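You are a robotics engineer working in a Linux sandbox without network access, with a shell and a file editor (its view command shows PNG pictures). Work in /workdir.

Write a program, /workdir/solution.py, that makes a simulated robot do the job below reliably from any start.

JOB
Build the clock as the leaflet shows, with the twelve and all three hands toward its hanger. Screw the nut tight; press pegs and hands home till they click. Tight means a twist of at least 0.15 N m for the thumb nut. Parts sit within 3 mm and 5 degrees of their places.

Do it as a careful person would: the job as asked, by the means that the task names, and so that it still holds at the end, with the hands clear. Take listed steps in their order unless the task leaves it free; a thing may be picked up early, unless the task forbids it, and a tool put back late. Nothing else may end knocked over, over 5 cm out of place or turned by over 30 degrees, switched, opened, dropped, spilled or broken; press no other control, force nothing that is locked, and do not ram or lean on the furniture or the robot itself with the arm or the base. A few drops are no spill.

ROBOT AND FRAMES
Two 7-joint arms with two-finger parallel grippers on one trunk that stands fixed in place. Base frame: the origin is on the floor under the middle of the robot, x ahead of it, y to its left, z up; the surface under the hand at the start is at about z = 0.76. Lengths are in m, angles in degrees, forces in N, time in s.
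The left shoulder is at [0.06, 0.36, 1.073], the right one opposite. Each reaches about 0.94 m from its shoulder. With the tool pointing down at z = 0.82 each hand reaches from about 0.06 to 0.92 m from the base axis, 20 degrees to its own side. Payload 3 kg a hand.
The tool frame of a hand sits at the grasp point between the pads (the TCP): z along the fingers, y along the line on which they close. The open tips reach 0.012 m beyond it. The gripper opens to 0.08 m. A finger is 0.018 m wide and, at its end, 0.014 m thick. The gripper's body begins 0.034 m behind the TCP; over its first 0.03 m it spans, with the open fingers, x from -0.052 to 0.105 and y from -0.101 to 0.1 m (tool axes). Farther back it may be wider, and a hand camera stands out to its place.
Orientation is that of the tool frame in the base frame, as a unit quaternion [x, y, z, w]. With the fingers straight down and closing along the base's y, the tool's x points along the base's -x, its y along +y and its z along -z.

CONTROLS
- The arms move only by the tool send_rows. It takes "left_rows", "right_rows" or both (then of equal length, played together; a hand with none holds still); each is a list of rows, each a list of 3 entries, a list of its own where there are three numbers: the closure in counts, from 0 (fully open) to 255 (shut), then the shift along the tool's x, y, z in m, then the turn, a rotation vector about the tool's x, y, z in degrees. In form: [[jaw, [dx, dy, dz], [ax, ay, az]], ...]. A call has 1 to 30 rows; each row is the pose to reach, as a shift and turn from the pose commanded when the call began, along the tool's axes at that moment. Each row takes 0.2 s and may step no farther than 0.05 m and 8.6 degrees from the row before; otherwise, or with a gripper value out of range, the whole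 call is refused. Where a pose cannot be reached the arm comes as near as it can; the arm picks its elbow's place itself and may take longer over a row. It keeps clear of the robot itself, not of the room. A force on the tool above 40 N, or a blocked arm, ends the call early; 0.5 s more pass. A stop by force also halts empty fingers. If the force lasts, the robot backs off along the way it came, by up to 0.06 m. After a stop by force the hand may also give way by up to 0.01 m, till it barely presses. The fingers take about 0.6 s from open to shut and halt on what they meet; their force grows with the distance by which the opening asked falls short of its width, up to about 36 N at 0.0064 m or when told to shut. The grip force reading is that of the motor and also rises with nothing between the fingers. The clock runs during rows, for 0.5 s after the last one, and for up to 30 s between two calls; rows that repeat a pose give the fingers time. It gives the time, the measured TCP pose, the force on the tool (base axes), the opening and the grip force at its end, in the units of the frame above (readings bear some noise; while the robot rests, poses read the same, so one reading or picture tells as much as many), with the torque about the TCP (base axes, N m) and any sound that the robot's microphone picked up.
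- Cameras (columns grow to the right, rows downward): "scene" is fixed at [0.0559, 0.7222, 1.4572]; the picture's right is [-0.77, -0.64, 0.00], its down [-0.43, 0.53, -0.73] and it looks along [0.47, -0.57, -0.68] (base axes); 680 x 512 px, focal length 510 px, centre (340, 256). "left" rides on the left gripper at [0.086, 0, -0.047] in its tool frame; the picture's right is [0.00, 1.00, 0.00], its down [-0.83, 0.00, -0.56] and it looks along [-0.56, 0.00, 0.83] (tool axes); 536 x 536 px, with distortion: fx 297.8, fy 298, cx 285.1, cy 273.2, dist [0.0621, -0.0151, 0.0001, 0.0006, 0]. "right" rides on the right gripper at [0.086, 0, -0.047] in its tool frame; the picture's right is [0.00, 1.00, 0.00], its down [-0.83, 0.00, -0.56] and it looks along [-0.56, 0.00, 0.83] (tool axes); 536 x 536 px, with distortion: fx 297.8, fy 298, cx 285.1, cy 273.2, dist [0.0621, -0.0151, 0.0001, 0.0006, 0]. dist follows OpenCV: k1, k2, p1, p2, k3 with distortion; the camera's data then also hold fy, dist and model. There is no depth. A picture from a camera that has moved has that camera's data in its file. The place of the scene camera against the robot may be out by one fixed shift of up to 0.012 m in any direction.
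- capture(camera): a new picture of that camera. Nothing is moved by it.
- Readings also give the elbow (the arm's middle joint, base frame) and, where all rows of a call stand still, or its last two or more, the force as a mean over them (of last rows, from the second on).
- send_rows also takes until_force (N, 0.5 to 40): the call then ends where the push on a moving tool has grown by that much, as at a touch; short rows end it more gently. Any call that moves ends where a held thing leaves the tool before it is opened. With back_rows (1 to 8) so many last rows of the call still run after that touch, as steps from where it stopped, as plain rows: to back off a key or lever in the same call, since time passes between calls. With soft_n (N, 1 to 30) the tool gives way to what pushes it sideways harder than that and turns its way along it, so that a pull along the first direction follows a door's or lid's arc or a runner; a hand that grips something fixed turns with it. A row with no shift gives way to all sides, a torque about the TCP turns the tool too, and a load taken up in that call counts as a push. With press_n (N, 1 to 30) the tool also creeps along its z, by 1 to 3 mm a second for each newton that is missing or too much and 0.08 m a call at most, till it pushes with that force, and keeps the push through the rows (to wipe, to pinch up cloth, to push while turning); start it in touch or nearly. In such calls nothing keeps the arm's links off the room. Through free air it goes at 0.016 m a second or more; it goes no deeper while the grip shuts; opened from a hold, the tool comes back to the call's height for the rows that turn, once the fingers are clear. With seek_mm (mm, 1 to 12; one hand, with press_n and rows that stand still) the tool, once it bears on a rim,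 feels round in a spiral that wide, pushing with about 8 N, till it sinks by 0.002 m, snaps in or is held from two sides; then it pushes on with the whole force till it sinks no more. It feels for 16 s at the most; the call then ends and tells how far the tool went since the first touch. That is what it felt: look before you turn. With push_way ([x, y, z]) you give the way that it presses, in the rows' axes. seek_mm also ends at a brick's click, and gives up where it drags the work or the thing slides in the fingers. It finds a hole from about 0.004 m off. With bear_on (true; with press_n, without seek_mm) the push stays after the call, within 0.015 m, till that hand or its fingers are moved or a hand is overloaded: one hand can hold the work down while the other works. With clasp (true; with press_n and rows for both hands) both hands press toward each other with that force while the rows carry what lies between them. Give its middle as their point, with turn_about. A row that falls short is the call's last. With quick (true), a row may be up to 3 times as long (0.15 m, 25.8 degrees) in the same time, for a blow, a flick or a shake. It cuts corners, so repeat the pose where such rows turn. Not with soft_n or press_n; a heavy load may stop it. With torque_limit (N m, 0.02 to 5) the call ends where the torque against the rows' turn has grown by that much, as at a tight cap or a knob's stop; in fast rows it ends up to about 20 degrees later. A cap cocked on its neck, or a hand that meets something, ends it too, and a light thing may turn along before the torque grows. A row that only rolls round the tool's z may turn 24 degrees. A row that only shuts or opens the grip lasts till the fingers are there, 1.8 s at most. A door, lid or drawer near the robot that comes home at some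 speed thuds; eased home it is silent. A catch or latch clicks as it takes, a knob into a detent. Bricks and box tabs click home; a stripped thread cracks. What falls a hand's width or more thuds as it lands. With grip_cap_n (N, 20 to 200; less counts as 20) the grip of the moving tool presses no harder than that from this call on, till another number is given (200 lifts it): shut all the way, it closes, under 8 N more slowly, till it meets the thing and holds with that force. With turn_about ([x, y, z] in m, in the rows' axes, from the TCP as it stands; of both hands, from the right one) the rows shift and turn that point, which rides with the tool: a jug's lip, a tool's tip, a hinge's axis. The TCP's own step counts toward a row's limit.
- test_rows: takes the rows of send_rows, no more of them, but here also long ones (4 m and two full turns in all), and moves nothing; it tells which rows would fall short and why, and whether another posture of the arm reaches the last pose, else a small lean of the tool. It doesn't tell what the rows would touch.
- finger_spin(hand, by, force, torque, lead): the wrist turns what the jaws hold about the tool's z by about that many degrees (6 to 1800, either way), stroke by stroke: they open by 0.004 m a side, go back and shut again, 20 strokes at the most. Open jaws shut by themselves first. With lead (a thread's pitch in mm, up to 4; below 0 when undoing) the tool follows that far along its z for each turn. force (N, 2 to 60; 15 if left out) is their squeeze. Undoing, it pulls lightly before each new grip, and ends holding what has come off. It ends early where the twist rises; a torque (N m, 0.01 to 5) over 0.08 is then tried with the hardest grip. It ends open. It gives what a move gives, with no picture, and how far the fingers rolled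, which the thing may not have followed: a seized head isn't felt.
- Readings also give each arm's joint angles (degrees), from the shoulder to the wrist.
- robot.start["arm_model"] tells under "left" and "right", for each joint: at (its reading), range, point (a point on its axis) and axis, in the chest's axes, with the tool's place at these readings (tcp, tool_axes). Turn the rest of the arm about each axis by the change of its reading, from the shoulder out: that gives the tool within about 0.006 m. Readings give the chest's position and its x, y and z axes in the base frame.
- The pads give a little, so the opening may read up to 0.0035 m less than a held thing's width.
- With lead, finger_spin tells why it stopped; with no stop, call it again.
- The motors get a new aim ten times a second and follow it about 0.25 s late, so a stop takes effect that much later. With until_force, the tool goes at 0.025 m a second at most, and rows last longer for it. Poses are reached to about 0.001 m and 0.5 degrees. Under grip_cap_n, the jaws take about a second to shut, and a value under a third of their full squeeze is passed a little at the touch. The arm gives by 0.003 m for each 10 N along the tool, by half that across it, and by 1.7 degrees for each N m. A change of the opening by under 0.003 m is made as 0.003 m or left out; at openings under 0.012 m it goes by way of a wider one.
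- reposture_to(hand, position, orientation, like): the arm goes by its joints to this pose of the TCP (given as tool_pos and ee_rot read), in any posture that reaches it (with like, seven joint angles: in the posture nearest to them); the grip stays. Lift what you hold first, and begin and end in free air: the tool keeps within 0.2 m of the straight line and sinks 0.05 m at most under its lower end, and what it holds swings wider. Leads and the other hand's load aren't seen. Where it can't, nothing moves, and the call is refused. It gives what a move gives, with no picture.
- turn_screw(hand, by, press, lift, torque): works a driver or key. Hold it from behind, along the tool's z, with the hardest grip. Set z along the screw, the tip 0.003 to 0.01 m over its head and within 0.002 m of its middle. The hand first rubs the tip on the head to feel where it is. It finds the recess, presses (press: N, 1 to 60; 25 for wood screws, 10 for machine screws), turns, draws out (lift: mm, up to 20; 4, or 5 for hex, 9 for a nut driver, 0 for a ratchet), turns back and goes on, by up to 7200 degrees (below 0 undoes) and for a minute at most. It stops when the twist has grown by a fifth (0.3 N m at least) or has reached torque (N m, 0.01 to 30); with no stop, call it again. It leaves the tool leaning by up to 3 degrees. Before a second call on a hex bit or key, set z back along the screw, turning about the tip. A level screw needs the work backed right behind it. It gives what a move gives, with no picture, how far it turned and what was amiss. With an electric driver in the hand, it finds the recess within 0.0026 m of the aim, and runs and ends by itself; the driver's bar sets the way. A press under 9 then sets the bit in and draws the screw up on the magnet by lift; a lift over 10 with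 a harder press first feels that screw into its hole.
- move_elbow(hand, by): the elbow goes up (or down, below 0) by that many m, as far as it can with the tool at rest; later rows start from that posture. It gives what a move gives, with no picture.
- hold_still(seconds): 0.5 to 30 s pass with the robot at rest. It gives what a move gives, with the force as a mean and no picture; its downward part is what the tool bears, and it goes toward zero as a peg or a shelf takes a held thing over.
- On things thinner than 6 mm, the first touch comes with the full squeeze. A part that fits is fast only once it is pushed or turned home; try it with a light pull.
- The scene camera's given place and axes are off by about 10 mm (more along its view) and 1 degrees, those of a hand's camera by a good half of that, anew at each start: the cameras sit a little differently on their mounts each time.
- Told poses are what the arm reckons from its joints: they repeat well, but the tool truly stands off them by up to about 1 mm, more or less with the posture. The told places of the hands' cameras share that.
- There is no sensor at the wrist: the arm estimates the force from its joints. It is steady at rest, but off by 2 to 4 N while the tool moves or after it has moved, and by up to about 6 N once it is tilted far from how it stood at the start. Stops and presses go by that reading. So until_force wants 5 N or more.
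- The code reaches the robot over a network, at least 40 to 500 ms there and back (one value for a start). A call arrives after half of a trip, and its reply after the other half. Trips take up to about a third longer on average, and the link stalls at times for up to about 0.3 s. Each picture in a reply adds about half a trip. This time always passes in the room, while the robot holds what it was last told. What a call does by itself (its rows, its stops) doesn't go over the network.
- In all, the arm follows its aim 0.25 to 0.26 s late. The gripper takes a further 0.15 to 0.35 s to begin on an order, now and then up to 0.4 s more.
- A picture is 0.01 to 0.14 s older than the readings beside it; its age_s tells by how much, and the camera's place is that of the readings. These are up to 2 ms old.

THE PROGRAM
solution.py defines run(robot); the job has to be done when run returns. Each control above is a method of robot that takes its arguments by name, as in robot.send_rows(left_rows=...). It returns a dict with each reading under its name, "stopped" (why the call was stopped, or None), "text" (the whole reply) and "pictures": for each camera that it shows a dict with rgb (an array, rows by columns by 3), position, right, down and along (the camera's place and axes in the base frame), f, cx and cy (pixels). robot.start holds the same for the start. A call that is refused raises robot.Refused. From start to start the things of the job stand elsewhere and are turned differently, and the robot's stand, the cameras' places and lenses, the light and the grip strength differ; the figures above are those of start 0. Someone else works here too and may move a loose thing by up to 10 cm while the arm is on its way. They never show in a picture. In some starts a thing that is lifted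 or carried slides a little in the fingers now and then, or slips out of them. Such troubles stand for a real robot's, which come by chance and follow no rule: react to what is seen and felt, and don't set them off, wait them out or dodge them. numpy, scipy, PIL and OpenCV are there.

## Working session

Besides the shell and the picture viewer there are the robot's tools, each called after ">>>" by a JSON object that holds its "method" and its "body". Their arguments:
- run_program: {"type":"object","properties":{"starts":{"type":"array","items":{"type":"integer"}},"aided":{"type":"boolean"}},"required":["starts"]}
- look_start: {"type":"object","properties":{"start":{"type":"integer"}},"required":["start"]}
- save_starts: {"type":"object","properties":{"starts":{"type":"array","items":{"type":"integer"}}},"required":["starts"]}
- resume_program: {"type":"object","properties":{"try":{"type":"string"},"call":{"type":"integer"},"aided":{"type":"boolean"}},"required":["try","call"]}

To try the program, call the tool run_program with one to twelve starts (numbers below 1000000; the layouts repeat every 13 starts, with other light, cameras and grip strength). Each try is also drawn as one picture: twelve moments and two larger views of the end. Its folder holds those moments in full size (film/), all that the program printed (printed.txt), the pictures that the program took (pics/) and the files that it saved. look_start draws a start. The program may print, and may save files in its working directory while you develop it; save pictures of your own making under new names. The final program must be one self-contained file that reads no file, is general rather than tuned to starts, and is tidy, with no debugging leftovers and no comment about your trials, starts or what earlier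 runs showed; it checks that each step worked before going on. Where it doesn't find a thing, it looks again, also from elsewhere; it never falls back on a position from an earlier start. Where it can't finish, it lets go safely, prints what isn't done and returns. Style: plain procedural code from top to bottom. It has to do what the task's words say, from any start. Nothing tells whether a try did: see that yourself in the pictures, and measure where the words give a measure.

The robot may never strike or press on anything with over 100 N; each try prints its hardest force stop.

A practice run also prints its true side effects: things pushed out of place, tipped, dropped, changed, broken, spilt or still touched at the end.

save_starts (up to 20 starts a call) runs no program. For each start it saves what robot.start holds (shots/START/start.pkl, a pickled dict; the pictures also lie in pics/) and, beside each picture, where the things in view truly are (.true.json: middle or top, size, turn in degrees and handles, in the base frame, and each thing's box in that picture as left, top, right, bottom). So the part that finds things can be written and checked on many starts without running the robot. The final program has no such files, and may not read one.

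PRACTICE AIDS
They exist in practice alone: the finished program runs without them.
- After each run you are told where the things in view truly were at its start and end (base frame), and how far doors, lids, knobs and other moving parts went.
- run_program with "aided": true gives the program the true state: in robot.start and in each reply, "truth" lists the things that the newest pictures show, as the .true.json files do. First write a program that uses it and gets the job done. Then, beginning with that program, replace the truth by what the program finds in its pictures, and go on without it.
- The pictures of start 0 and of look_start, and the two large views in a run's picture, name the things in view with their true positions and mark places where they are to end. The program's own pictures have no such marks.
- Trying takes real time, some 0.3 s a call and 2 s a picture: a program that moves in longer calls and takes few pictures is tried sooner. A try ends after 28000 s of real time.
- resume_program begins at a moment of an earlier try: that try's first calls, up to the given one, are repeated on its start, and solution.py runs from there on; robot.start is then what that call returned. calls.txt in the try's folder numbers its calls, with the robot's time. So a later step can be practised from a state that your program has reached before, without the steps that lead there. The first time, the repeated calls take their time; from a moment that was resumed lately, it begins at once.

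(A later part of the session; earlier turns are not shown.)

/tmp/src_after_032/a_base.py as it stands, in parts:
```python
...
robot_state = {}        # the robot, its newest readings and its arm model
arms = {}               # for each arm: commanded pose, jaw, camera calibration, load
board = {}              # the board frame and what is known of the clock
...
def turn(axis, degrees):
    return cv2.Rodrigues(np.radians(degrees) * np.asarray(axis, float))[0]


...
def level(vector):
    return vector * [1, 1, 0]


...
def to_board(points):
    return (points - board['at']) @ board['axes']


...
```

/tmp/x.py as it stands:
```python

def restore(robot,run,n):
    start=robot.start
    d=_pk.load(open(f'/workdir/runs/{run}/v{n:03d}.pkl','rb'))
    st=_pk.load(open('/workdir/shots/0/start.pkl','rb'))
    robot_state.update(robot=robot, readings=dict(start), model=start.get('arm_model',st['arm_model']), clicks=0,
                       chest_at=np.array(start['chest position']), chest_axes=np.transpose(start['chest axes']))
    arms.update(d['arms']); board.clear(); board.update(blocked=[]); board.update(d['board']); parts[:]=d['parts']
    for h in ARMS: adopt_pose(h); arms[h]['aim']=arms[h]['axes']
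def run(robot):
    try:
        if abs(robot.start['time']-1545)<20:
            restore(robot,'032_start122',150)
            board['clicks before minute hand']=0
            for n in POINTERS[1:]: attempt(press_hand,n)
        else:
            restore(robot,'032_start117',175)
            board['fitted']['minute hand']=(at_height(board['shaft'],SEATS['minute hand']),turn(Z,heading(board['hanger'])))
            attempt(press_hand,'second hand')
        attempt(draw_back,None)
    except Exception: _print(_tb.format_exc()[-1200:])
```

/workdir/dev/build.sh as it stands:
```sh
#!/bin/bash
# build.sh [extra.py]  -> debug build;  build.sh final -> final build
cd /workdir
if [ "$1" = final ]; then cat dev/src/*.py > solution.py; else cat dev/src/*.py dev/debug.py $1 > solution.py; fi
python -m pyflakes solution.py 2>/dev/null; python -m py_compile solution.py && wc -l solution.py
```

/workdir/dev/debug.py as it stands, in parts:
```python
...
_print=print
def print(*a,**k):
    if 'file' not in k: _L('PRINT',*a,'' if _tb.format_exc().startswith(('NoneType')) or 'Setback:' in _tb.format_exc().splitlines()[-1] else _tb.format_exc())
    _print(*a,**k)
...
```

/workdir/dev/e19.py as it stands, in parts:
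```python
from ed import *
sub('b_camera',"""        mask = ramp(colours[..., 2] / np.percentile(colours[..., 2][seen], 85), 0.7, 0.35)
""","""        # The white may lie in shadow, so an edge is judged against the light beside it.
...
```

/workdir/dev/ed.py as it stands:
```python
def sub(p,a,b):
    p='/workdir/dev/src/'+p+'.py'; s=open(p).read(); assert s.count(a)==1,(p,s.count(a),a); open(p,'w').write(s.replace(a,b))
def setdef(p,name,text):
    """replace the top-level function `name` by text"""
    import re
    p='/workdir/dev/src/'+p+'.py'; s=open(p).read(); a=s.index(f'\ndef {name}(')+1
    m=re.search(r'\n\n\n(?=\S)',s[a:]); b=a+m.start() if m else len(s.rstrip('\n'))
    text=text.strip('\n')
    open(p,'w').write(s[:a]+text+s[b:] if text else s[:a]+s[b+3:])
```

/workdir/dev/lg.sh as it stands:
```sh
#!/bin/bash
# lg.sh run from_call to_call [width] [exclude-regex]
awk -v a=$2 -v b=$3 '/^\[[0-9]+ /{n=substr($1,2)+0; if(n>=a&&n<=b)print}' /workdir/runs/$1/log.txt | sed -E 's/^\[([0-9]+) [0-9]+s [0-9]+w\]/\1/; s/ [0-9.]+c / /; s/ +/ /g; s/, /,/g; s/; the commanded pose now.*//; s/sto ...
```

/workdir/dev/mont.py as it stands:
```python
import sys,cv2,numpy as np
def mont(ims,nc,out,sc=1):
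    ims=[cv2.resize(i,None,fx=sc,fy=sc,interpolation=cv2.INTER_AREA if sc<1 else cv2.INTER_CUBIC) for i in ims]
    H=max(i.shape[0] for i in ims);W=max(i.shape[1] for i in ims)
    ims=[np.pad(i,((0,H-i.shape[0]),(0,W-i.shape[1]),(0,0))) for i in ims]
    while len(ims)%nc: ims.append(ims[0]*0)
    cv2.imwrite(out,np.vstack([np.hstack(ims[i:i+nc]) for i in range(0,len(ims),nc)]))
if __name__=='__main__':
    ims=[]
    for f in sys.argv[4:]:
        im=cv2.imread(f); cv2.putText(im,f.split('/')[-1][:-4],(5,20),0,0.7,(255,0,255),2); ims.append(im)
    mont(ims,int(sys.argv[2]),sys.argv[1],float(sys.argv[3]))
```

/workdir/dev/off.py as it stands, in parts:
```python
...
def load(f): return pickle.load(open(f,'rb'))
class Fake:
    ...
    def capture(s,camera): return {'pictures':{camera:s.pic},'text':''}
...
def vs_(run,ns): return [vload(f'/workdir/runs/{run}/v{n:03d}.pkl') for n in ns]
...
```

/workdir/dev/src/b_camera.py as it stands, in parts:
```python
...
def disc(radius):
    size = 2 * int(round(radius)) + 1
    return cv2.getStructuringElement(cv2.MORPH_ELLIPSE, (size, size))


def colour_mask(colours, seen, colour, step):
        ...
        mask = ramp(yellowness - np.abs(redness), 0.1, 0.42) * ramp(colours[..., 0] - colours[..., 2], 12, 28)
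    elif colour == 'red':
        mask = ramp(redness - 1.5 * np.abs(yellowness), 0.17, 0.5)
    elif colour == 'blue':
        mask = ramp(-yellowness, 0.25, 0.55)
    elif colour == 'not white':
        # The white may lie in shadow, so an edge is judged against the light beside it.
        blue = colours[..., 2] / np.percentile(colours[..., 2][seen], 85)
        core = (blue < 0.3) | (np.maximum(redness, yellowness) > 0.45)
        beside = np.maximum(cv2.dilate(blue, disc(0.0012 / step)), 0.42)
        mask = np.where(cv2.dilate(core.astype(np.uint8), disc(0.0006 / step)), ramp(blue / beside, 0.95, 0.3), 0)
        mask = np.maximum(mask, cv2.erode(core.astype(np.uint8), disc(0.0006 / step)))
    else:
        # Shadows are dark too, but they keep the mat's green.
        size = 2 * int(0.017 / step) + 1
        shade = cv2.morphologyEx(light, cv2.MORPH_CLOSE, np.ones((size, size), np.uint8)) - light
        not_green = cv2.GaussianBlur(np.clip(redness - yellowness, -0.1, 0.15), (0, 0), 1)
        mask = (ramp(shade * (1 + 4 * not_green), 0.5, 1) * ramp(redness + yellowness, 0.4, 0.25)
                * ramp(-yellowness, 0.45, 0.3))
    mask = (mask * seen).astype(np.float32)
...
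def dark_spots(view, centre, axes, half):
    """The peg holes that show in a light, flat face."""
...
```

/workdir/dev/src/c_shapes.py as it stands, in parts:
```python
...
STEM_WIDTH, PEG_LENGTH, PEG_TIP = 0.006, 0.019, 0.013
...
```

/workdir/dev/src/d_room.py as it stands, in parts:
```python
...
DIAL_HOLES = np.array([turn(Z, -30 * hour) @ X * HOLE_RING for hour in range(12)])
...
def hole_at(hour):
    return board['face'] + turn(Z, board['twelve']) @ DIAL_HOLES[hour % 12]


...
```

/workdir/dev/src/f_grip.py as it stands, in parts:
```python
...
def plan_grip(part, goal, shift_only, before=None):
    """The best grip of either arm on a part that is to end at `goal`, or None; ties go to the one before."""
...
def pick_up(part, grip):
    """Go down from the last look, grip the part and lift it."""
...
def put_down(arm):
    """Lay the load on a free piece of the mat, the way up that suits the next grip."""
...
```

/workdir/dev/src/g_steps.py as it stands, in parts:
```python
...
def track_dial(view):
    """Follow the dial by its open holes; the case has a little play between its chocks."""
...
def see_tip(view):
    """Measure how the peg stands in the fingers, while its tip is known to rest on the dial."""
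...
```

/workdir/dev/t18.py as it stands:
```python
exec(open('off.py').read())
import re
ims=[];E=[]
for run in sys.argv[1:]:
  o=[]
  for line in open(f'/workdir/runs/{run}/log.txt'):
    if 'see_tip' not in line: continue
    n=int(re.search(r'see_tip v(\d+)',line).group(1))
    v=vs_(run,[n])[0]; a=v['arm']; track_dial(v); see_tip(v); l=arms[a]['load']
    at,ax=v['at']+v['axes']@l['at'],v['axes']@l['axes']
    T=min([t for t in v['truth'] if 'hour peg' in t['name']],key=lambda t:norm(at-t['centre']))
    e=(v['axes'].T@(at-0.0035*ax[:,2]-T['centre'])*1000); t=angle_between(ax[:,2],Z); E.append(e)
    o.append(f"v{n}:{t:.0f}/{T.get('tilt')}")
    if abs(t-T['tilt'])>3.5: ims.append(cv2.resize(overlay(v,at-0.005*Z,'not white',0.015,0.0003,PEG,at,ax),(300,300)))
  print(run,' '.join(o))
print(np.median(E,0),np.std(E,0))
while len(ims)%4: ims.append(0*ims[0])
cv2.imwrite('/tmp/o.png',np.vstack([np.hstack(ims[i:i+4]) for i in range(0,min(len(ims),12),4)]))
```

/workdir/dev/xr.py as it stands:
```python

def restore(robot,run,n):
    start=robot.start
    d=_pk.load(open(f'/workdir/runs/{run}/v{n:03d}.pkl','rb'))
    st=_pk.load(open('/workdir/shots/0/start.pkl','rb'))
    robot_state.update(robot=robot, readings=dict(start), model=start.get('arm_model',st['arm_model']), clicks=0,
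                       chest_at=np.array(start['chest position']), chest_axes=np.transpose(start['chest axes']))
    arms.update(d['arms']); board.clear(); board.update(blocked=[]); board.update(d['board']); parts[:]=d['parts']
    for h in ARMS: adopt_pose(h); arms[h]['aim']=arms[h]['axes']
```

```bash
cd /workdir/dev; python - <<'EOF'
from ed import *
sub('b_camera',"""        core = (blue < 0.3) | (np.maximum(redness, yellowness) > 0.45)
""","""        core = ((blue < 0.3) | (np.maximum(redness, yellowness) > 0.45)).astype(np.uint8)
        core = cv2.morphologyEx(core, cv2.MORPH_OPEN, disc(0.0012 / step))
""")
sub('b_camera',"cv2.dilate(core.astype(np.uint8), disc","cv2.dilate(core, disc")
sub('b_camera',"cv2.erode(core.astype(np.uint8), disc","cv2.erode(core, disc")
EOF
python t18.py 034_start123 037_start126 037_start125 037_start136; cd ..; dev/lg.sh 037_start127 183 235 200 'plan_grip|step_aside|prior'; sed -n '119,142p' runs/037_start127/log.txt | cut -c1-130
```

```text
034_start123 v2:14/13 v3:2/1 v9:1/2 v16:3/5 v22:0/1 v30:1/1
037_start126 v52:0/0 v62:0/1 v75:0/1 v92:1/1 v101:2/0 v105:1/0 v113:1/1 v119:0/0 v125:0/1 v131:0/1 v139:1/1 v145:3/2 v152:1/3
037_start125 v70:2/1 v71:2/3 v81:0/1 v93:1/2 v117:1/0 v129:2/1 v133:1/1 v137:2/2 v143:1/1 v165:0/1 v172:1/3 v173:0/1 v179:1/2 v186:1/4 v193:1/2
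037_start136 v57:0/1 v69:1/1 v81:0/2 v116:1/1 v140:0/0 v160:1/0 v190:1/1 v220:0/1 v236:1/1 v240:1/1 v244:0/0 v248:1/1 v254:0/2 v260:1/2 v266:0/2 v276:1/1 v282:1/1
[-1.2829  0.0222 -0.6903] [0.5402 0.4903 0.2053]
184 look_again v51 red peg b[0.0,21.8,16.0] up1.00 hd-0.1 err[0.0,-0.2,0.5] true yaw0 tilt0 q0.94 n1
187 look_again v52 red peg b[0.0,21.7,16.0] up1.00 hd-134.8 err[0.0,-0.3,0.5] true yaw0 tilt0 q0.91 n2
191 pick_up v52 right fit gap 0.0127
193 see_load v53 right hold[-0.3,0.0,8.7] ax[ 0.01 0. -1. ] red peg b[10.5,226.2,83.0] up1.00 hd22.8 err[0.9,0.1,0.5] true yaw45 tilt0
193 track_dial v53 [0.5197 0.0514 0.806 ] -0.68
195 right {'press_n': 7} [0.602,0.0554,0.8283] F [-0.8,0.1,6.1] gap 0.0127 []
195 touch_with_peg v53 0.8283 miss[-0.7,-0.9,-0.7]
196 track_dial v54 [0.5199 0.0507 0.806 ] -0.06
196 see_tip v54 right hold[-1.0,-0.1,9.3] ax[ 0.03 0. -1. ] red peg b[22.5,230.8,50.0] up1.00 hd28.0 err[1.9,0.8,0.5] true yaw45 tilt1 true peg-hole[-11.3,-0.4,-0.1] mine tip-hole[-12.4,-1.1,-0.1]
199 right {'press_n': 7} [0.5926,0.0511,0.8277] F [-0.1,0.6,4.8] gap 0.0127 []
199 touch_with_peg v54 0.8277 miss[-0.7,-0.1,0.6]
202 right {'press_n': 7} [0.5911,0.0507,0.828] F [-0.6,0.6,7.7] gap 0.0127 []
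202 touch_with_peg v54 0.8280 miss[-0.4,0.3,0.3]
205 right {'press_n': 7} [0.5936,0.052,0.8269] F [-1.1,-0.7,5.2] gap 0.0127 []
205 touch_with_peg v54 0.8269 miss[-0.9,0.1,1.4]
206 right {'press_n': 22} [0.5955,0.053,0.8186] F [-1.0,-0.3,20.4] gap 0.0132 []
210 track_dial v55 [0.5195 0.0518 0.806 ] -0.67
210 peg_stands v55 12 False
210 PRINT Setback: the red peg does not stand in the hole of the 12. 
223 survey v60 
225 track_dial v61 [0.5196 0.0511 0.806 ] -0.67
225 peg_stands v61 12 False
227 look_again v62 red peg b[86.0,-58.6,7.0] up0.00 hd-161.9 err[0.6,0.2,-0.0] true yaw-162 tilt90 q0.95 n1
230 look_again v63 red peg b[86.0,-58.8,7.0] up-0.00 hd-162.4 err[0.5,-0.0,-0.0] true yaw-162 tilt90 q0.94 n2
234 pick_up v63 right shift gap 0.0127
[219 518s 596w] step_aside v58 0.0c right True
[223 523s 619w] survey v60 10.2c 
      gold peg b[-192.6, -102.7, 7.0] up0.00 hd147.7 err[-0.8, -0.6, -0.0] true yaw149 tilt90 q0.87
      gold peg b[-44.4, 65.3, 16.0] up1.00 hd-14.9 err[-0.3, -0.6, 0.5] true yaw0 tilt0 q0.90
      gold peg b[-0.5, -22.7, 16.0] up1.00 hd66.9 err[-0.6, -0.7, 0.5] true yaw0 tilt0 q0.90
      gold peg b[-0.4, 65.4, 16.0] up1.00 hd45.1 err[-0.3, -0.6, 0.5] true yaw0 tilt0 q0.89
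      gold peg b[-157.6, 122.4, 7.0] up0.00 hd126.2 err[-0.4, -0.5, -0.0] true yaw-53 tilt90 q0.83
      gold peg b[-41.7, -105.0, 6.0] up-1.00 hd175.4 err[0.1, 1.0, 2.5] true yaw76 tilt90 q0.82
      gold peg b[0.9, -215.3, -3.0] up-1.00 hd162.9 err[-0.5, -1.3, 0.5] true yaw-3 tilt180 q0.80
      gold peg b[137.7, -26.4, -2.0] up-0.00 hd-158.6 err[-1.6, -1.0, -0.0] true yaw112 tilt90 q0.91
      red peg b[95.0, 203.9, 7.0] up0.00 hd-53.3 err[0.4, -1.1, -0.0] true yaw127 tilt90 q0.85
      red peg b[85.4, -59.3, 7.0] up0.00 hd-161.1 err[-0.1, -0.6, -0.0] true yaw-162 tilt90 q0.88
      red peg b[158.5, -74.1, -2.0] up0.00 hd-95.2 err[-1.0, -0.9, -0.0] true yaw176 tilt90 q0.87
      second hand b[-161.5, 587.9, 5.0] up1.00 hd-116.5 q0.80
      minute hand b[-163.9, -29.7, 4.5] up1.00 hd-24.7 q0.76
      hour hand b[-125.8, 84.1, 4.5] up1.00 hd-90.7 q0.79
[225 537s 625w] track_dial v61 0.0c [0.5196 0.0511 0.806 ] -0.67
[225 537s 625w] peg_stands v61 0.1c 12 False
[225 537s 625w] plan_grip v61 0.2c right shift c7.1 [19, 0, 0] b[85.4, -59.3, 14.2] w0.014 o0.022
[227 540s 628w] look_again v62 0.1c red peg b[86.0, -58.6, 7.0] up0.00 hd-161.9 err[0.6, 0.2, -0.0] true yaw-162 tilt90 q0.95 n1
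[227 540s 628w] plan_grip v62 0.2c right shift c6.8 [18, 0, 0] b[86.0, -58.6, 14.2] w0.014 o0.022
[230 545s 631w] look_again v63 0.4c red peg b[86.0, -58.8, 7.0] up-0.00 hd-162.4 err[0.5, -0.0, -0.0] true yaw-162 tilt90 q0.94 n2
[230 545s 631w] plan_grip v63 0.2c right shift c6.8 [18, 0, 0] b[86.0, -58.8, 14.2] w0.014 o0.022
[234 552s 635w] pick_up v63 0.0c right shift gap 0.0127Traceback (most recent call last):
  File "/workdir/dev/t18.py", line 18, in <module>
    cv2.imwrite('/tmp/o.png',np.vstack([np.hstack(ims[i:i+4]) for i in range(0,min(len(ims),12),4)]))
                             ~~~~~~~~~^^^^^^^^^^^^^^^^^^^^^^^^^^^^^^^^^^^^^^^^^^^^^^^^^^^^^^^^^^^^^^
    return _nx.concatenate(arrs, 0, dtype=dtype, casting=casting)
           ~~~~~~~~~~~~~~~^^^^^^^^^^^^^^^^^^^^^^^^^^^^^^^^^^^^^^^
ValueError: need at least one array to concatenate
```

```bash
cd /workdir; cat dev/v.py; python dev/v.py 037_start127 53 54 55 68 69 61 2>&1 | tail -2; sed -n '195,208p' runs/037_start127/calls.txt; grep -h "touch_with_peg" runs/037_start1*/log.txt | wc -l; cat > dev/t23.py <<'EOF'
import re,sys,glob
for f in sorted(glob.glob(f'/workdir/runs/{sys.argv[1]}*/log.txt')):
    o=[];cur=None;last=None
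    for l in open(f):
        m=re.search(r'touch_with_peg v\d+ \S+ (\S+)',l)
        if m:
            z=float(m[1])
            if cur is not None: cur.append((beside-z)*1000)
            last=z
        if 'see_tip' in l: cur=[]; beside=last
        m=re.search(r"\{'press_n': 22(, 'seek_mm': 2)?\} \[(.*?)\]",l)
        if m and cur is not None:
            o.append('/'.join(f'{c:.1f}' for c in cur)+('S' if m[1] else '')+('' if 'snap' in l else ' FAIL')); cur=None
    print(f.split('/')[-2],' | '.join(o))
EOF
python dev/t23.py 037
```

```text
import sys,pickle,cv2,numpy as np
# v.py run n n n ... -> /tmp/o.png
run=sys.argv[1]; ims=[]
for n in sys.argv[2:]:
    d=pickle.load(open(f'/workdir/runs/{run}/v{int(n):03d}.pkl','rb')); im=cv2.imdecode(d['png'],1); cv2.putText(im,n,(5,20),0,0.7,(0,0,255),2); ims.append(im)
cols=min(3,len(ims))
while len(ims)%cols: ims.append(0*ims[0])
cv2.imwrite('/tmp/o.png',np.vstack([np.hstack(ims[i:i+cols]) for i in range(0,len(ims),cols)]))
195 481.6 s send_rows
196 481.9 s capture
197 483.1 s send_rows
198 484.2 s send_rows
199 485.8 s send_rows
200 486.8 s send_rows
201 487.8 s send_rows
202 489.4 s send_rows
203 490.4 s send_rows
204 491.4 s send_rows
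205 493.1 s send_rows
206 495.4 s send_rows
207 497.7 s send_rows
208 498.9 s send_rows
225
037_start125 1.6 | 1.4 | 1.6 | 1.7 | 1.3 | 1.8 | 1.5 | 1.3 | 1.3 | 0.8/1.4 | 2.0 | 1.9
037_start126 0.0/1.9 | 1.2 | 1.7 | 1.8 | 0.3/2.0 | 0.1/-1.3/-1.6/-1.6/-1.2/-1.3/-1.6/-1.6S | 1.8 | 2.1 | 2.1 | 1.6 | 0.4/0.1/0.3/0.2/0.4/1.5 | 0.1/1.2
037_start127 0.6/0.3/1.4 FAIL | 3.0 | 2.8 | 2.9
037_start128 0.9 | 1.6 | 1.2 | 0.8/0.6/0.3/0.9 | 1.2 | 1.5 | 1.8 | 1.9 | 0.9 | 1.6 | 1.6 | 1.4
037_start129 3.4 | 1.6 | 1.7 | 3.0 | 1.6 | 1.7 | 2.1 | 1.3 | 1.6 | 1.3 | 1.2 | 2.7
037_start130 -0.2/1.2 | 1.4 | 1.6 | 1.5 | 1.9 | 1.4 | 2.1 | 2.5 | 0.6/1.4 | 1.3 | 1.7
037_start135 0.1/1.7 | 2.0 | 1.6 | 0.0/1.9 | 0.4/1.7 | -0.1/1.7 | 1.1 | 1.2 | 1.5 | 1.8 | 1.4 | -0.1/0.1/0.2/0.2/0.4/0.2/0.3/0.2S
037_start136 1.4 | 1.5 | 1.7 | 1.3 | 0.8/-0.1/-0.2/0.3/-0.3/-0.1/-0.2/1.5 | 1.4 | 1.0 | 1.4 | 0.5/1.5 | 1.5 | 1.3 | 1.8
```

View /tmp/o.png

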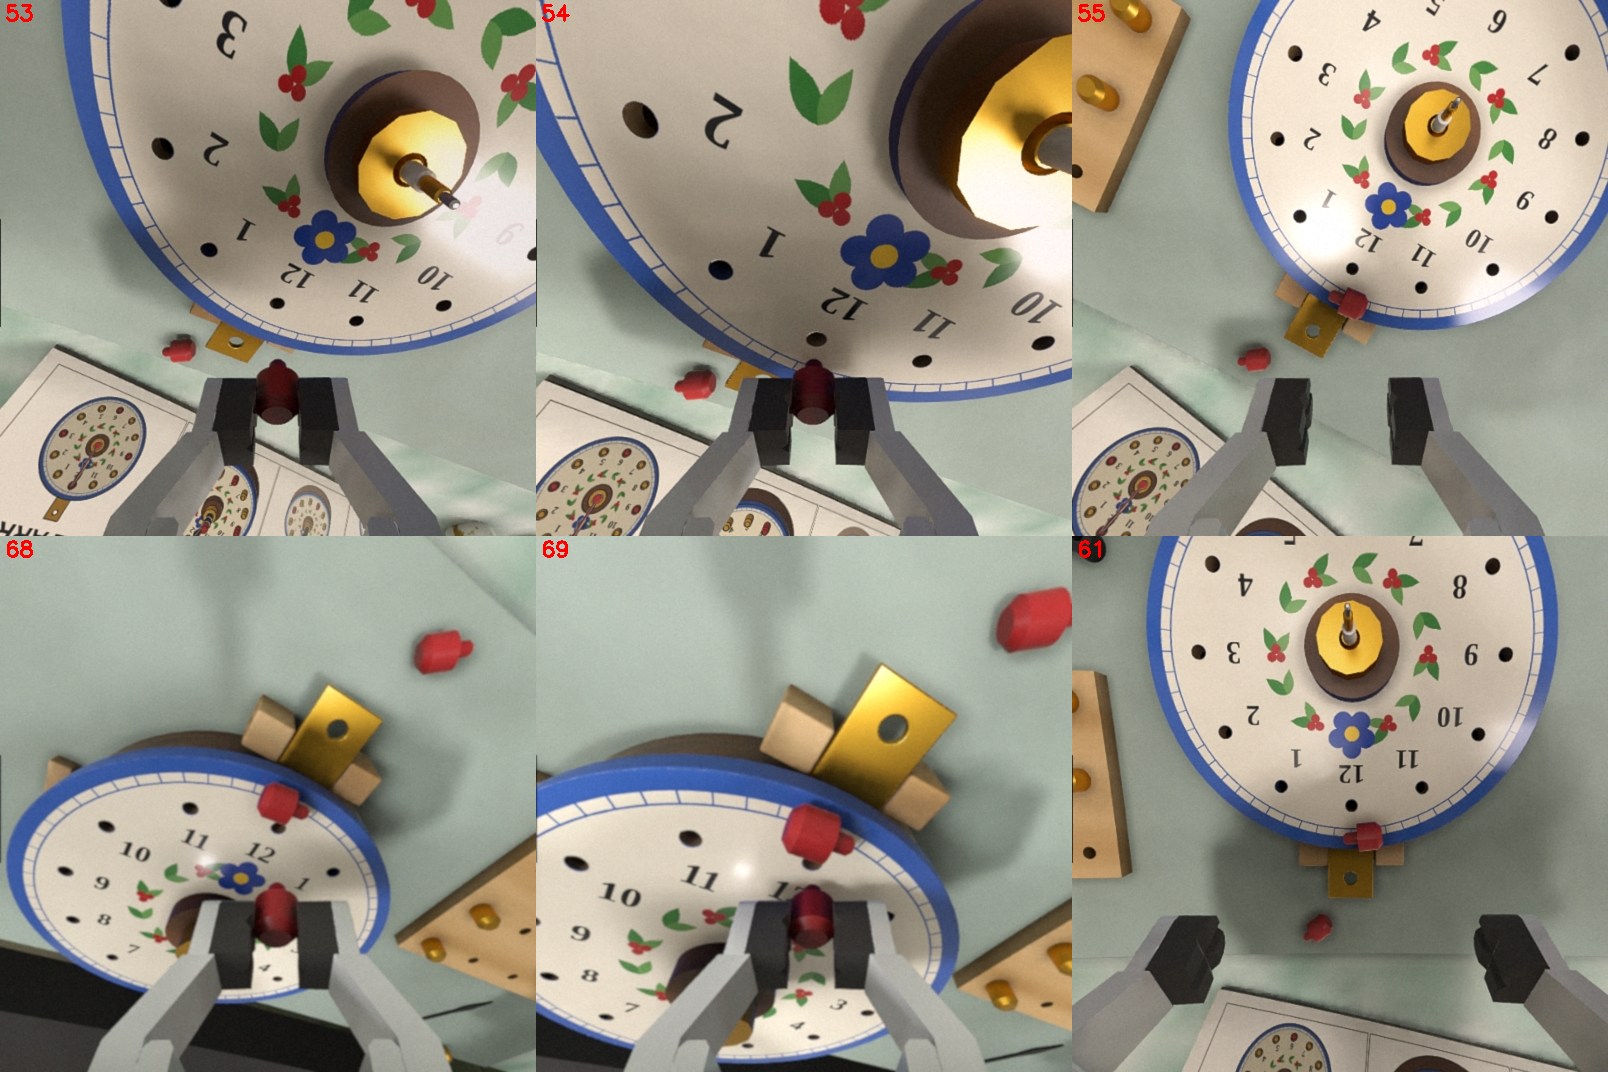

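```bash
cd /workdir/dev; cat > t24.py <<'EOF'
exec(open('off.py').read())
import re
R=[]
for run in sys.argv[1:]:
  o=[];L=open(f'/workdir/runs/{run}/log.txt').read().split('\n')
  for i,line in enumerate(L):
    if 'see_tip' not in line: continue
    n=int(re.search(r'see_tip v(\d+)',line).group(1))
    v=vs_(run,[n])[0]; a=v['arm']; track_dial(v); see_tip(v); l=arms[a]['load']
    at,ax=v['at']+v['axes']@l['at'],v['axes']@l['axes']; tip=at-PEG_TIP*ax[:,2]
    T=min([t for t in v['truth'] if 'hour peg' in t['name']],key=lambda t:norm(at-t['centre']))
    D=[t for t in v['truth'] if 'dial' in t['name']]
    if not D: continue
    h=min((np.array(D[0]['centre'])+turn(Z,D[0]['yaw']+90)@x for x in DIAL_HOLES),key=lambda h:norm(level(h-at)))
    mine=min((hole_at(k) for k in range(12)),key=lambda h:norm(level(h-at)))
    s=next((s for s in dark_spots(v,mine,np.eye(3),0.009) if norm(s-mine)<0.002),None)
    f=lambda x:(v['axes'].T@level(x))[:2]*1000
    true=f(T['centre']-h); o.append([*(f(tip-mine)-true),*(f(tip-s)-true if s is not None else [np.nan]*2),*(f(at-3.5e-3*ax[:,2]-s)-true if s is not None else [np.nan]*2)])
  o=np.array(o); R.append(o); print(run,np.nanmedian(o,0).round(2),np.nanstd(o,0).round(2),np.isnan(o[:,2]).sum())
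R=np.concatenate(R); print(np.nanmedian(R,0).round(2),np.nanstd(R,0).round(2)); print(T,D[0])
EOF
python t24.py 034_start123 $(ls ../runs | grep ^037)
```

```text
034_start123 [ 0.3  -0.32  0.29 -0.21  0.36 -0.23] [1.13 0.36 1.13 0.38 0.43 0.37] 0
037_start125 [ 0.5  -0.07  0.89  0.14  0.77  0.14] [0.47 0.47 0.43 0.35 0.37 0.34] 0
037_start126 [ 0.26  0.17  0.2  -0.03  0.27  0.02] [0.7  0.53 0.44 0.36 0.44 0.37] 0
037_start127 [-0.75 -0.29  0.04 -0.64 -0.03 -0.63] [0.7  1.01 0.74 0.33 0.66 0.34] 1
037_start128 [-0.06 -0.31 -0.06 -0.06  0.05 -0.05] [0.85 0.94 0.46 0.53 0.49 0.52] 0
037_start129 [0.12 0.53 0.14 0.46 0.18 0.44] [0.6  0.6  0.41 0.37 0.4  0.37] 0
037_start130 [ 0.2  -0.18  0.09 -0.01  0.2   0.01] [0.84 0.77 0.52 0.48 0.57 0.49] 0
037_start135 [-0.09 -0.1  -0.05 -0.29  0.17 -0.26] [0.62 0.52 0.46 0.34 0.39 0.35] 0
037_start136 [-0.1  -0.39  0.32 -0.12  0.29 -0.09] [0.71 0.6  0.49 0.51 0.48 0.52] 0
[ 0.09 -0.05  0.21 -0.01  0.27  0.01] [0.78 0.69 0.6  0.46 0.51 0.47]
{'name': 'gold hour peg', 'centre': [0.626, 0.139, 0.815], 'size': [0.014, 0.014, 0.019], 'yaw': -154.0, 'tilt': 1, 'foot_top_z': [0.806, 0.825]} {'name': 'clock dial', 'centre': [0.573, 0.1, 0.807], 'size': [0.19, 0.19, 0.018], 'yaw': -90.0, 'tilt': 0, 'foot_top_z': [0.798, 0.816]}
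```

```bash
cd /workdir; cat > dev/t25.py <<'EOF'
import re,sys,glob,numpy as np
rows=[]
for f in sorted(glob.glob(f'/workdir/runs/{sys.argv[1]}*/log.txt')):
    cur=None;last=None
    for l in open(f):
        m=re.search(r'touch_with_peg v\d+ \S+ (\S+) miss(\[.*\])',l)
        if m:
            z=float(m[1]); ms=eval(m[2])
            if cur is not None: cur.append(((beside[0]-z)*1000,ms))
            last=(z,ms)
        if 'see_tip' in l: cur=[]; beside=last
        m=re.search(r"\{'press_n': 22(, 'seek_mm': 2)?\} \[(.*?)\] F \[(.*?)\]",l)
        if m and cur is not None:
            rows.append([*beside[1][:2],*cur[0][1][:2],cur[0][0],len(cur)])
            if len(cur)>1: print(f[-11:-8],'beside',beside[1][:2],[(round(d,1),ms[:2]) for d,ms in cur][:4])
            cur=None
r=np.array(rows); ok=r[:,5]==1
print('ok',r[ok].mean(0).round(2),r[ok].std(0).round(2)); print('not',r[~ok].mean(0).round(2),r[~ok].std(0).round(2)); print(np.corrcoef(r[:,0],r[:,2])[0,1],np.corrcoef(r[:,1],r[:,3])[0,1])
EOF
python dev/t25.py 037
```

```text
125 beside [0.6, 1.0] [(0.8, [0.4, -0.0]), (1.4, [-0.5, 0.5])]
126 beside [0.9, 0.4] [(0.0, [-0.4, -0.2]), (1.9, [0.5, 0.2])]
126 beside [0.7, -0.7] [(0.3, [0.0, 0.1]), (2.0, [0.2, -0.4])]
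126 beside [0.1, 0.9] [(0.1, [-0.6, 0.3]), (-1.3, [-0.8, 0.2]), (-1.6, [0.8, 0.2]), (-1.6, [-0.3, -1.0])]
126 beside [2.5, 0.6] [(0.4, [0.5, -0.1]), (0.1, [-0.3, 0.7]), (0.3, [0.7, -0.4]), (0.2, [0.6, -0.4])]
126 beside [2.4, 0.0] [(0.1, [-0.1, 0.1]), (1.2, [-0.2, 0.0])]
127 beside [-0.7, -0.9] [(0.6, [-0.7, -0.1]), (0.3, [-0.4, 0.3]), (1.4, [-0.9, 0.1])]
128 beside [1.1, 0.6] [(0.8, [0.3, -0.2]), (0.6, [0.1, -0.3]), (0.3, [0.6, 0.4]), (0.9, [0.4, -0.5])]
130 beside [0.3, -0.9] [(-0.2, [-0.8, 0.4]), (1.2, [-0.9, -0.0])]
130 beside [-0.1, -0.6] [(0.6, [-0.4, -0.3]), (1.4, [-0.8, 0.7])]
135 beside [1.0, -0.3] [(0.1, [-0.4, -0.3]), (1.7, [0.5, -0.6])]
135 beside [1.3, 0.7] [(0.0, [-0.1, -0.3]), (1.9, [0.1, 0.4])]
135 beside [-0.4, -0.4] [(0.4, [0.3, -0.1]), (1.7, [-0.7, 0.1])]
135 beside [1.7, 0.6] [(-0.1, [-0.4, -0.3]), (1.7, [-0.3, 0.6])]
135 beside [0.7, -1.2] [(-0.1, [0.2, 0.5]), (0.1, [0.6, 0.9]), (0.2, [0.8, 0.2]), (0.2, [0.8, -0.3])]
136 beside [0.0, -0.4] [(0.8, [0.8, -0.2]), (-0.1, [0.8, -0.6]), (-0.2, [-0.5, -0.4]), (0.3, [0.7, -1.5])]
136 beside [1.0, -0.0] [(0.5, [0.1, 0.1]), (1.5, [-0.7, -0.0])]
ok [ 0.47 -0.06  0.22  0.02  1.68  1.  ] [0.51 0.53 0.38 0.36 0.5  0.  ]
not [ 0.77 -0.04 -0.08 -0.04  0.3   3.47] [0.86 0.68 0.44 0.24 0.33 2.33]
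0.09441383510228714 0.10187404935600353
```

```bash
cd /workdir; grep -n "PRINT" runs/037_start130/log.txt | head -5 | cut -c1-120; grep -n "survey" runs/037_start130/log.txt | head -4|cut -c1-80; sed -n '5,32p' runs/037_start130/log.txt | cut -c1-140
```

```text
42:[66 118s 122w] PRINT Setback: the gold peg is not where it was. 
352:[529 1074s 1186w] PRINT Setback: the fingers did not close on the gold peg. 
393:[603 1254s 1385w] PRINT Setback: there is no free way for the right arm. 
407:[630 1319s 1446w] PRINT Setback: there is no free way for the right arm. 
421:[657 1384s 1508w] PRINT Setback: there is no free way for the right arm. 
8:[49 75s 95w] survey v20 15.1c 
44:[78 135s 157w] survey v28 16.3c 
355:[547 1106s 1225w] survey v124 18.5c 
389:[601 1240s 1379w] survey v137 11.3c 
[37 53s 43w] calibrate v15 0.7c left [-0.2, 4.7, 1.8] [-1.08  0.23 -1.03] off[-0.5, -0.2, 0.7] board[ 0.4801 -0.1249  0.769 ] 0.08
[38 58s 45w] step_aside v15 0.0c left True
[45 69s 53w] step_aside v18 0.0c right True
[49 75s 95w] survey v20 15.1c 
      dial b[-5.7, 512.0, 14.2] up1.00 hd128.0 err[-0.3, 0.1, 1.2] true yaw128 tilt0 q0.00
      nut b[44.8, -190.3, 4.5] up1.00 hd-158.9 err[0.2, -0.1, 0.5] true yaw48 tilt0 q0.96
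      brass washer b[-45.2, -145.6, 10.0] up1.00 hd105.2 err[0.1, -0.5, -0.0] true yaw0 tilt0 q0.94
      gold peg b[-90.0, -103.3, 7.0] up-0.69 hd41.8 err[2.1, 1.4, 2.4] true yaw-163 tilt90 q0.77
      gold peg b[-206.7, 7.9, 7.0] up-0.00 hd-124.5 err[-0.6, -0.2, -0.0] true yaw-133 tilt90 q0.89
      gold peg b[2.2, -238.2, -2.0] up-0.69 hd61.5 err[1.8, 2.1, 2.4] true yaw135 tilt90 q0.83
      gold peg b[-44.0, -22.6, 16.0] up1.00 hd70.6 err[0.1, -0.5, 0.5] true yaw0 tilt0 q0.79
      gold peg b[-44.0, 21.5, 16.0] up1.00 hd9.5 err[0.1, -0.4, 0.5] true yaw0 tilt0 q0.81
      gold peg b[159.9, 91.0, -2.0] up-0.69 hd-146.9 err[-2.3, 1.0, 2.4] true yaw-167 tilt90 q0.81
      gold peg b[0.0, -22.4, 16.0] up1.00 hd3.2 err[0.2, -0.2, 0.5] true yaw0 tilt0 q0.92
      gold peg b[-207.5, 167.5, 7.0] up-0.69 hd-13.5 err[1.8, -1.2, 2.4] true yaw156 tilt90 q0.81
      red peg b[71.3, 71.4, 7.0] up-0.69 hd-113.7 err[-0.7, -2.6, 2.4] true yaw88 tilt90 q0.79
      red peg b[-62.5, -227.4, -2.0] up0.00 hd177.1 err[0.4, -0.2, -0.0] true yaw178 tilt90 q0.85
      red peg b[0.1, 21.9, 16.0] up1.00 hd14.5 err[0.1, 0.1, 0.5] true yaw0 tilt0 q0.84
      red peg b[174.4, -31.4, -2.0] up-0.00 hd-103.3 err[-0.2, -0.4, -0.0] true yaw171 tilt90 q0.87
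      second hand b[-201.2, 542.3, 5.0] up1.00 hd73.1 q0.80
      rubber washer b[14.9, -145.6, 10.5] up1.00 hd153.7 err[0.2, -0.5, 0.5] true yaw0 tilt0 q0.91
      hour hand b[-211.6, 98.6, 4.5] up1.00 hd-82.8 q0.79
      minute hand b[-169.2, -10.2, 4.5] up1.00 hd-9.1 q0.72
[49 75s 95w] locate_shaft v20 0.0c True [0.42  0.1   0.769]
[49 75s 95w] locate_hanger v20 0.0c True -0.08
[49 75s 95w] attempt v20 16.6c ==== take_stock None True
[49 75s 95w] plan_grip v20 0.1c right shift c7.0 [-14, 0, 0] b[-207.5, 167.5, 14.2] w0.014 o0.022
[51 93s 103w] look_again v21 0.1c gold peg b[-203.7, 166.6, 7.0] up0.00 hd156.7 err[-0.0, -0.2, -0.0] true yaw156 tilt90 q0.94 n1
```

```bash
cd /workdir; sed -n '33,46p' runs/037_start130/log.txt | cut -c1-170; sed -n '50,67p' runs/037_start130/calls.txt; python dev/v.py 037_start130 21 22 23; cd dev; python - <<'EOF'
exec(open('off.py').read())
for n in range(16,27):
    d=load(f'/workdir/runs/037_start130/v{n:03d}.pkl'); print(n,d['call'],[(t['centre'],t['yaw']) for t in d['truth'] if 'peg' in t['name'] and t['centre'][0]<0.32])
EOF
```

```text
[51 93s 103w] plan_grip v21 0.0c right shift c6.6 [-23, 0, 0] b[-203.7, 166.6, 14.2] w0.014 o0.022
[54 98s 107w] look_again v22 0.2c gold peg b[-204.1, 166.8, 7.0] up0.00 hd157.7 err[-0.5, -0.1, -0.0] true yaw156 tilt90 q0.92 n2
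[54 98s 107w] plan_grip v22 0.0c right shift c6.5 [-22, 0, 0] b[-204.1, 166.8, 14.2] w0.014 o0.022
[58 105s 111w] pick_up v22 0.0c right shift gap 0.0126
[61 109s 115w]     send_rows right {'until_force': 7} [0.3255, 0.0002, 0.7831] F [0.5, 0.9, 2.2] gap 0.0126 ["stopped in row 4 (right hand): the force on the tool changed
[62 111s 117w]     send_rows right {} [0.3254, 0.0002, 0.7831] F [0.2, 0.8, 2.0] gap 0.0246 ['heard: thud']
[63 112s 118w] put_down v22 0.1c right None
[63 112s 118w] plan_grip v22 0.0c left shift c6.9 [-125, 0, 0] b[-206.7, 7.9, 14.2] w0.014 o0.022
[64 115s 120w] step_aside v22 0.0c right True
[66 118s 122w] PRINT Setback: the gold peg is not where it was. 
[74 130s 130w] step_aside v26 0.0c right True
[78 135s 157w] survey v28 16.3c 
      dial b[-5.4, 512.0, 14.0] up1.00 hd128.0 err[-0.1, 0.1, 1.0] true yaw128 tilt0 q0.00
      nut b[45.0, -190.5, 4.5] up1.00 hd71.7 err[0.4, -0.3, 0.5] true yaw48 tilt0 q0.96
50 93.1 s reposture_to
51 93.5 s capture
52 95.2 s send_rows
53 97.5 s send_rows
54 97.9 s capture
55 99.8 s send_rows
56 101.6 s send_rows
57 103.2 s send_rows
58 104.7 s send_rows
59 106.0 s reposture_to
60 107.4 s send_rows
61 109.4 s send_rows
62 110.7 s send_rows
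63 111.9 s send_rows
64 114.9 s reposture_to
65 117.8 s reposture_to
66 118.2 s capture
67 120.0 s send_rows
16 40 [([0.273, 0.043, 0.776], 66.0), ([0.272, -0.12, 0.776], 137.0)]
17 42 [([0.273, 0.043, 0.776], 66.0), ([0.272, -0.12, 0.776], 137.0)]
18 44 [([0.273, 0.043, 0.776], 66.0), ([0.272, -0.12, 0.776], 137.0)]
19 47 [([0.273, 0.043, 0.776], 66.0), ([0.272, -0.12, 0.776], 137.0)]
20 49 [([0.273, 0.043, 0.776], 66.0), ([0.272, -0.12, 0.776], 137.0)]
21 51 [([0.273, 0.043, 0.776], 66.0), ([0.272, -0.12, 0.776], 137.0)]
22 54 [([0.273, 0.043, 0.776], 66.0), ([0.272, -0.12, 0.776], 137.0)]
23 66 []
24 69 []
25 71 []
26 73 []
```

View /tmp/o.png

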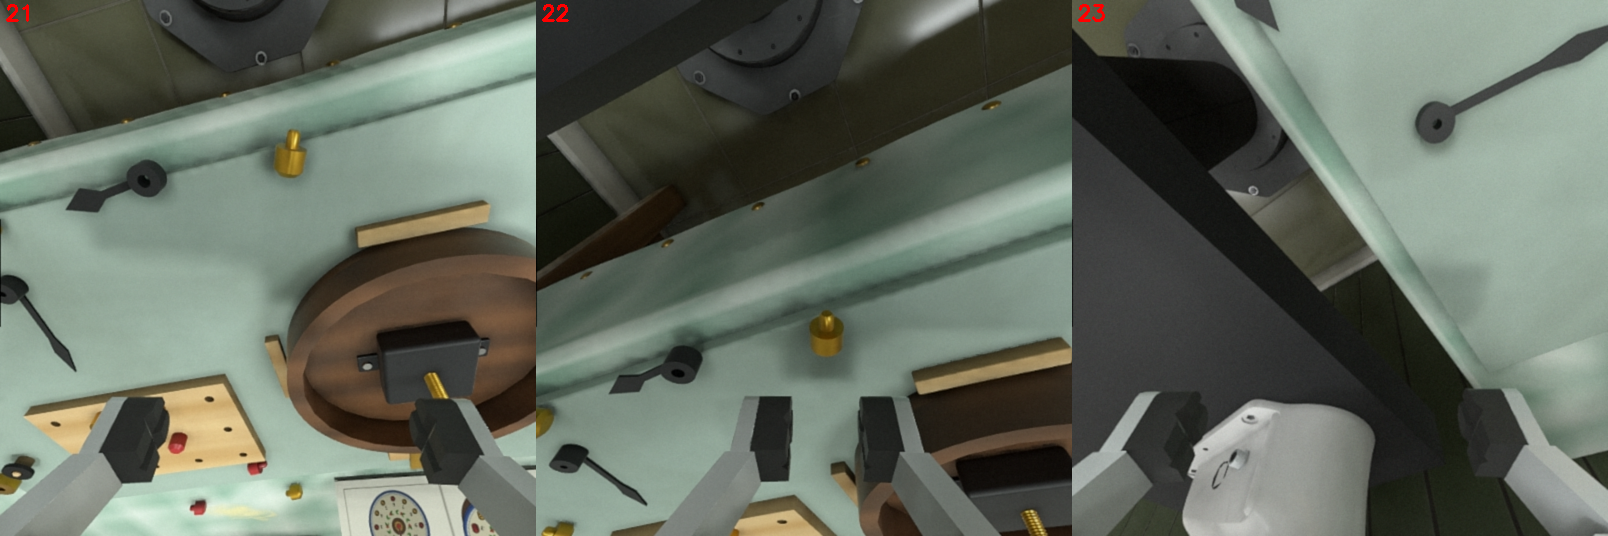

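```bash
cd /workdir/dev; cat > x8.py <<'EOF'
def watch(tag):
    r=robot_state['robot'].capture(camera='scene')
    _print(tag,round(r.get('time',robot_state['readings']['time']),1),[(t['centre'],t['yaw'],t['tilt']) for t in r['truth'] if 'peg' in t['name'] and t['centre'][0]<0.34])
def run(robot):
    restore(robot,'037_start130',22)
    try:
        watch('start')
        part=min(parts,key=lambda p:norm(to_board(p['at'])[:2]-[-0.204,0.167]))
        grip=plan_grip(part,board['shaft'],True)
        for k in range(2): call('hold_still',seconds=25); watch('wait')
        pick_up(part,grip); watch('picked')
        call('hold_still',seconds=10); watch('wait')
        global call
        inner=call
        def call(c,**k):
            r=inner(c,**k); watch(c+str(r['right_tool_pos'])); return r
        put_down(grip['arm'])
        call('hold_still',seconds=10)
    except Exception: _print(_tb.format_exc()[-1200:])
EOF
sed -i 's/^        global call$//; s/^def run(robot):$/def run(robot):\n    global call/' x8.py; cat xr.py x8.py > /tmp/x.py; ./build.sh /tmp/x.py
```

```text
2414 solution.py
```

>>> {"method": "resume_program", "body": {"try": "037_start130", "call": 54, "aided": true}}

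```text
start 130: the program ran to its end; ended at 191 s after 24 calls; force stops 0; side effects: none; picture: runs/038_start130/film.png
truly, at the start (base frame, m): rubber washer middle [0.495, -0.27, 0.779], turned -90.0 degrees; clock dial middle [0.474, 0.387, 0.778], turned 38.0 degrees; brass washer middle [0.435, -0.27, 0.779], turned -90.0 degrees; thumb nut middle [0.525, -0.315, 0.773], turned -42.0 degrees; gold hour peg middle [0.273, 0.043, 0.776], turned 66.0 degrees; gold hour peg middle [0.64, -0.036, 0.767], turned 103.0 degrees; red hour peg middle [0.48, -0.103, 0.781], turned -90.0 degrees; gold hour peg middle [0.436, -0.147, 0.781], turned -90.0 degrees; gold hour peg middle [0.482, -0.363, 0.767], turned 45.0 degrees; red hour peg middle [0.414, -0.352, 0.767], turned 88.0 degrees; gold hour peg middle [0.48, -0.147, 0.781], turned -90.0 degrees; gold hour peg middle [0.436, -0.103, 0.781], turned -90.0 degrees; red hour peg middle [0.654, -0.159, 0.767], turned 81.0 degrees; gold hour peg middle [0.39, -0.228, 0.776], turned 107.0 degrees; gold hour peg middle [0.272, -0.12, 0.776], turned 137.0 degrees; red hour peg middle [0.551, -0.053, 0.776], turned -2.0 degrees
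truly, at the end (base frame, m): rubber washer middle [0.495, -0.27, 0.779], turned -90.0 degrees; clock dial middle [0.474, 0.387, 0.778], turned 38.0 degrees; brass washer middle [0.435, -0.27, 0.779], turned -90.0 degrees; thumb nut middle [0.525, -0.315, 0.773], turned -42.0 degrees; gold hour peg middle [0.32, -0.002, 0.776], turned -113.0 degrees; gold hour peg middle [0.64, -0.036, 0.767], turned 103.0 degrees; red hour peg middle [0.48, -0.103, 0.781], turned -90.0 degrees; gold hour peg middle [0.436, -0.147, 0.781], turned -90.0 degrees; gold hour peg middle [0.482, -0.363, 0.767], turned 45.0 degrees; gold hour peg middle [0.48, -0.147, 0.781], turned -90.0 degrees; gold hour peg middle [0.436, -0.103, 0.781], turned -90.0 degrees; red hour peg middle [0.654, -0.159, 0.767], turned 81.0 degrees; gold hour peg middle [0.388, -0.224, 0.776], turned 111.0 degrees; gold hour peg middle [0.27, -0.119, 0.776], turned 150.0 degrees; red hour peg middle [0.555, -0.052, 0.776], turned 10.0 degrees; hour hand middle [0.272, -0.047, 0.773], turned -173.0 degrees
start 97.9 [([0.273, 0.043, 0.776], 66.0, 90), ([0.272, -0.12, 0.776], 137.0, 90)]
wait 124.6 [([0.273, 0.043, 0.776], 66.0, 90), ([0.272, -0.12, 0.776], 137.0, 90)]
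wait 151.0 [([0.273, 0.043, 0.776], 66.0, 90), ([0.272, -0.12, 0.776], 137.0, 90)]
picked 157.7 [([0.273, 0.043, 0.816], -113.0, 90), ([0.272, -0.12, 0.776], 138.0, 90)]
wait 169.1 [([0.273, 0.043, 0.816], -113.0, 90), ([0.272, -0.12, 0.776], 138.0, 90)]
reposture_to[0.3254, -0.0002, 0.8229] 170.9 [([0.322, 0.001, 0.816], -132.0, 90), ([0.272, -0.12, 0.776], 138.0, 90)]
send_rows[0.3249, 0.0001, 0.7953] 172.7 [([0.321, 0.001, 0.788], -131.0, 90), ([0.272, -0.12, 0.776], 138.0, 90)]
send_rows[0.3245, 0.0002, 0.7831] 175.2 [([0.321, 0.001, 0.776], -131.0, 90), ([0.27, -0.119, 0.776], 150.0, 88)]
send_rows[0.3245, 0.0001, 0.783] 177.0 [([0.32, -0.002, 0.776], -113.0, 90), ([0.27, -0.119, 0.776], 150.0, 88)]
send_rows[0.3243, -0.0004, 0.8326] 178.8 [([0.32, -0.002, 0.776], -113.0, 90), ([0.27, -0.119, 0.776], 150.0, 88)]
hold_still[0.3244, -0.0003, 0.8326] 190.1 [([0.32, -0.002, 0.776], -113.0, 90), ([0.27, -0.119, 0.776], 150.0, 88)]
```

```bash
cd /workdir/dev; cat > t26.py <<'EOF'
import pickle,glob,numpy as np,sys
for run in sorted(glob.glob('/workdir/runs/03[27]_*')):
    tracks=[]
    for f in sorted(glob.glob(run+'/v*.pkl'))[:130]:
        d=pickle.load(open(f,'rb')); 
        if len(d['board'].get('pegs',[]))>=9: break
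        T=[np.array(t['centre']) for t in d['truth'] or [] if 'peg' in t['name'] and t['centre'][2]<0.779]
        for c in T:
            near=[k for k in tracks if np.linalg.norm(k[-1]-c)<0.018]
            if near: min(near,key=lambda k:np.linalg.norm(k[-1]-c)).append(c)
            elif d['n']<22: tracks.append([c])
    print(run[-12:],' '.join(f"{'M' if k[0][2]>0.772 else 't'}{max(np.linalg.norm(c-k[0]) for c in k)*1000:.0f}" for k in tracks))
EOF
python t26.py
```

```text
032_start117 M3 t0 t0 t0 t0 M4 M0 M4
032_start118 t0 M1 M0 M0 M0 M0 M0 M0 t0 t0 t0
032_start119 M0 t0 M0 M0 M0 t0 M0 M0 t0
032_start120 M0 M4 M3 M4 M4 M4 M4 M4 M3 M4
032_start121 M0 t0 M0 t0 t0 t0 M1 M0 t0 t0
032_start122 t0 t0 M4 M4 M4 M4 M6 M4 M4 M4 t0
032_start123 M4 t0 M3 M4 M4 M4 t0 t0
032_start124 M4 M4 M4 M4 t0 M4 t0 t0 M4 t0
037_start125 t0 M4 M4 M4 t0 M4 M3 t0 t0 t0
037_start126 M3 M4 M4 M3 M5 M4 t0 t0 M4 M4 t0
037_start127 t0 M4 M5 M4 t0 M4 t0 t0
037_start128 t0 t0 M0 M0 M0 t0 M0 M0 M0 M0
037_start129 M0 M0 t0 M0 M0 t0 M0 M0
037_start130 M0 t0 t0 t0 t0 M4 M0 M4
037_start135 t0 t0 M4 M4 M4 M19 M4 M4 M4 M4 t0
037_start136 M4 t0 M3 M4 M4 M4 t0 t0
```

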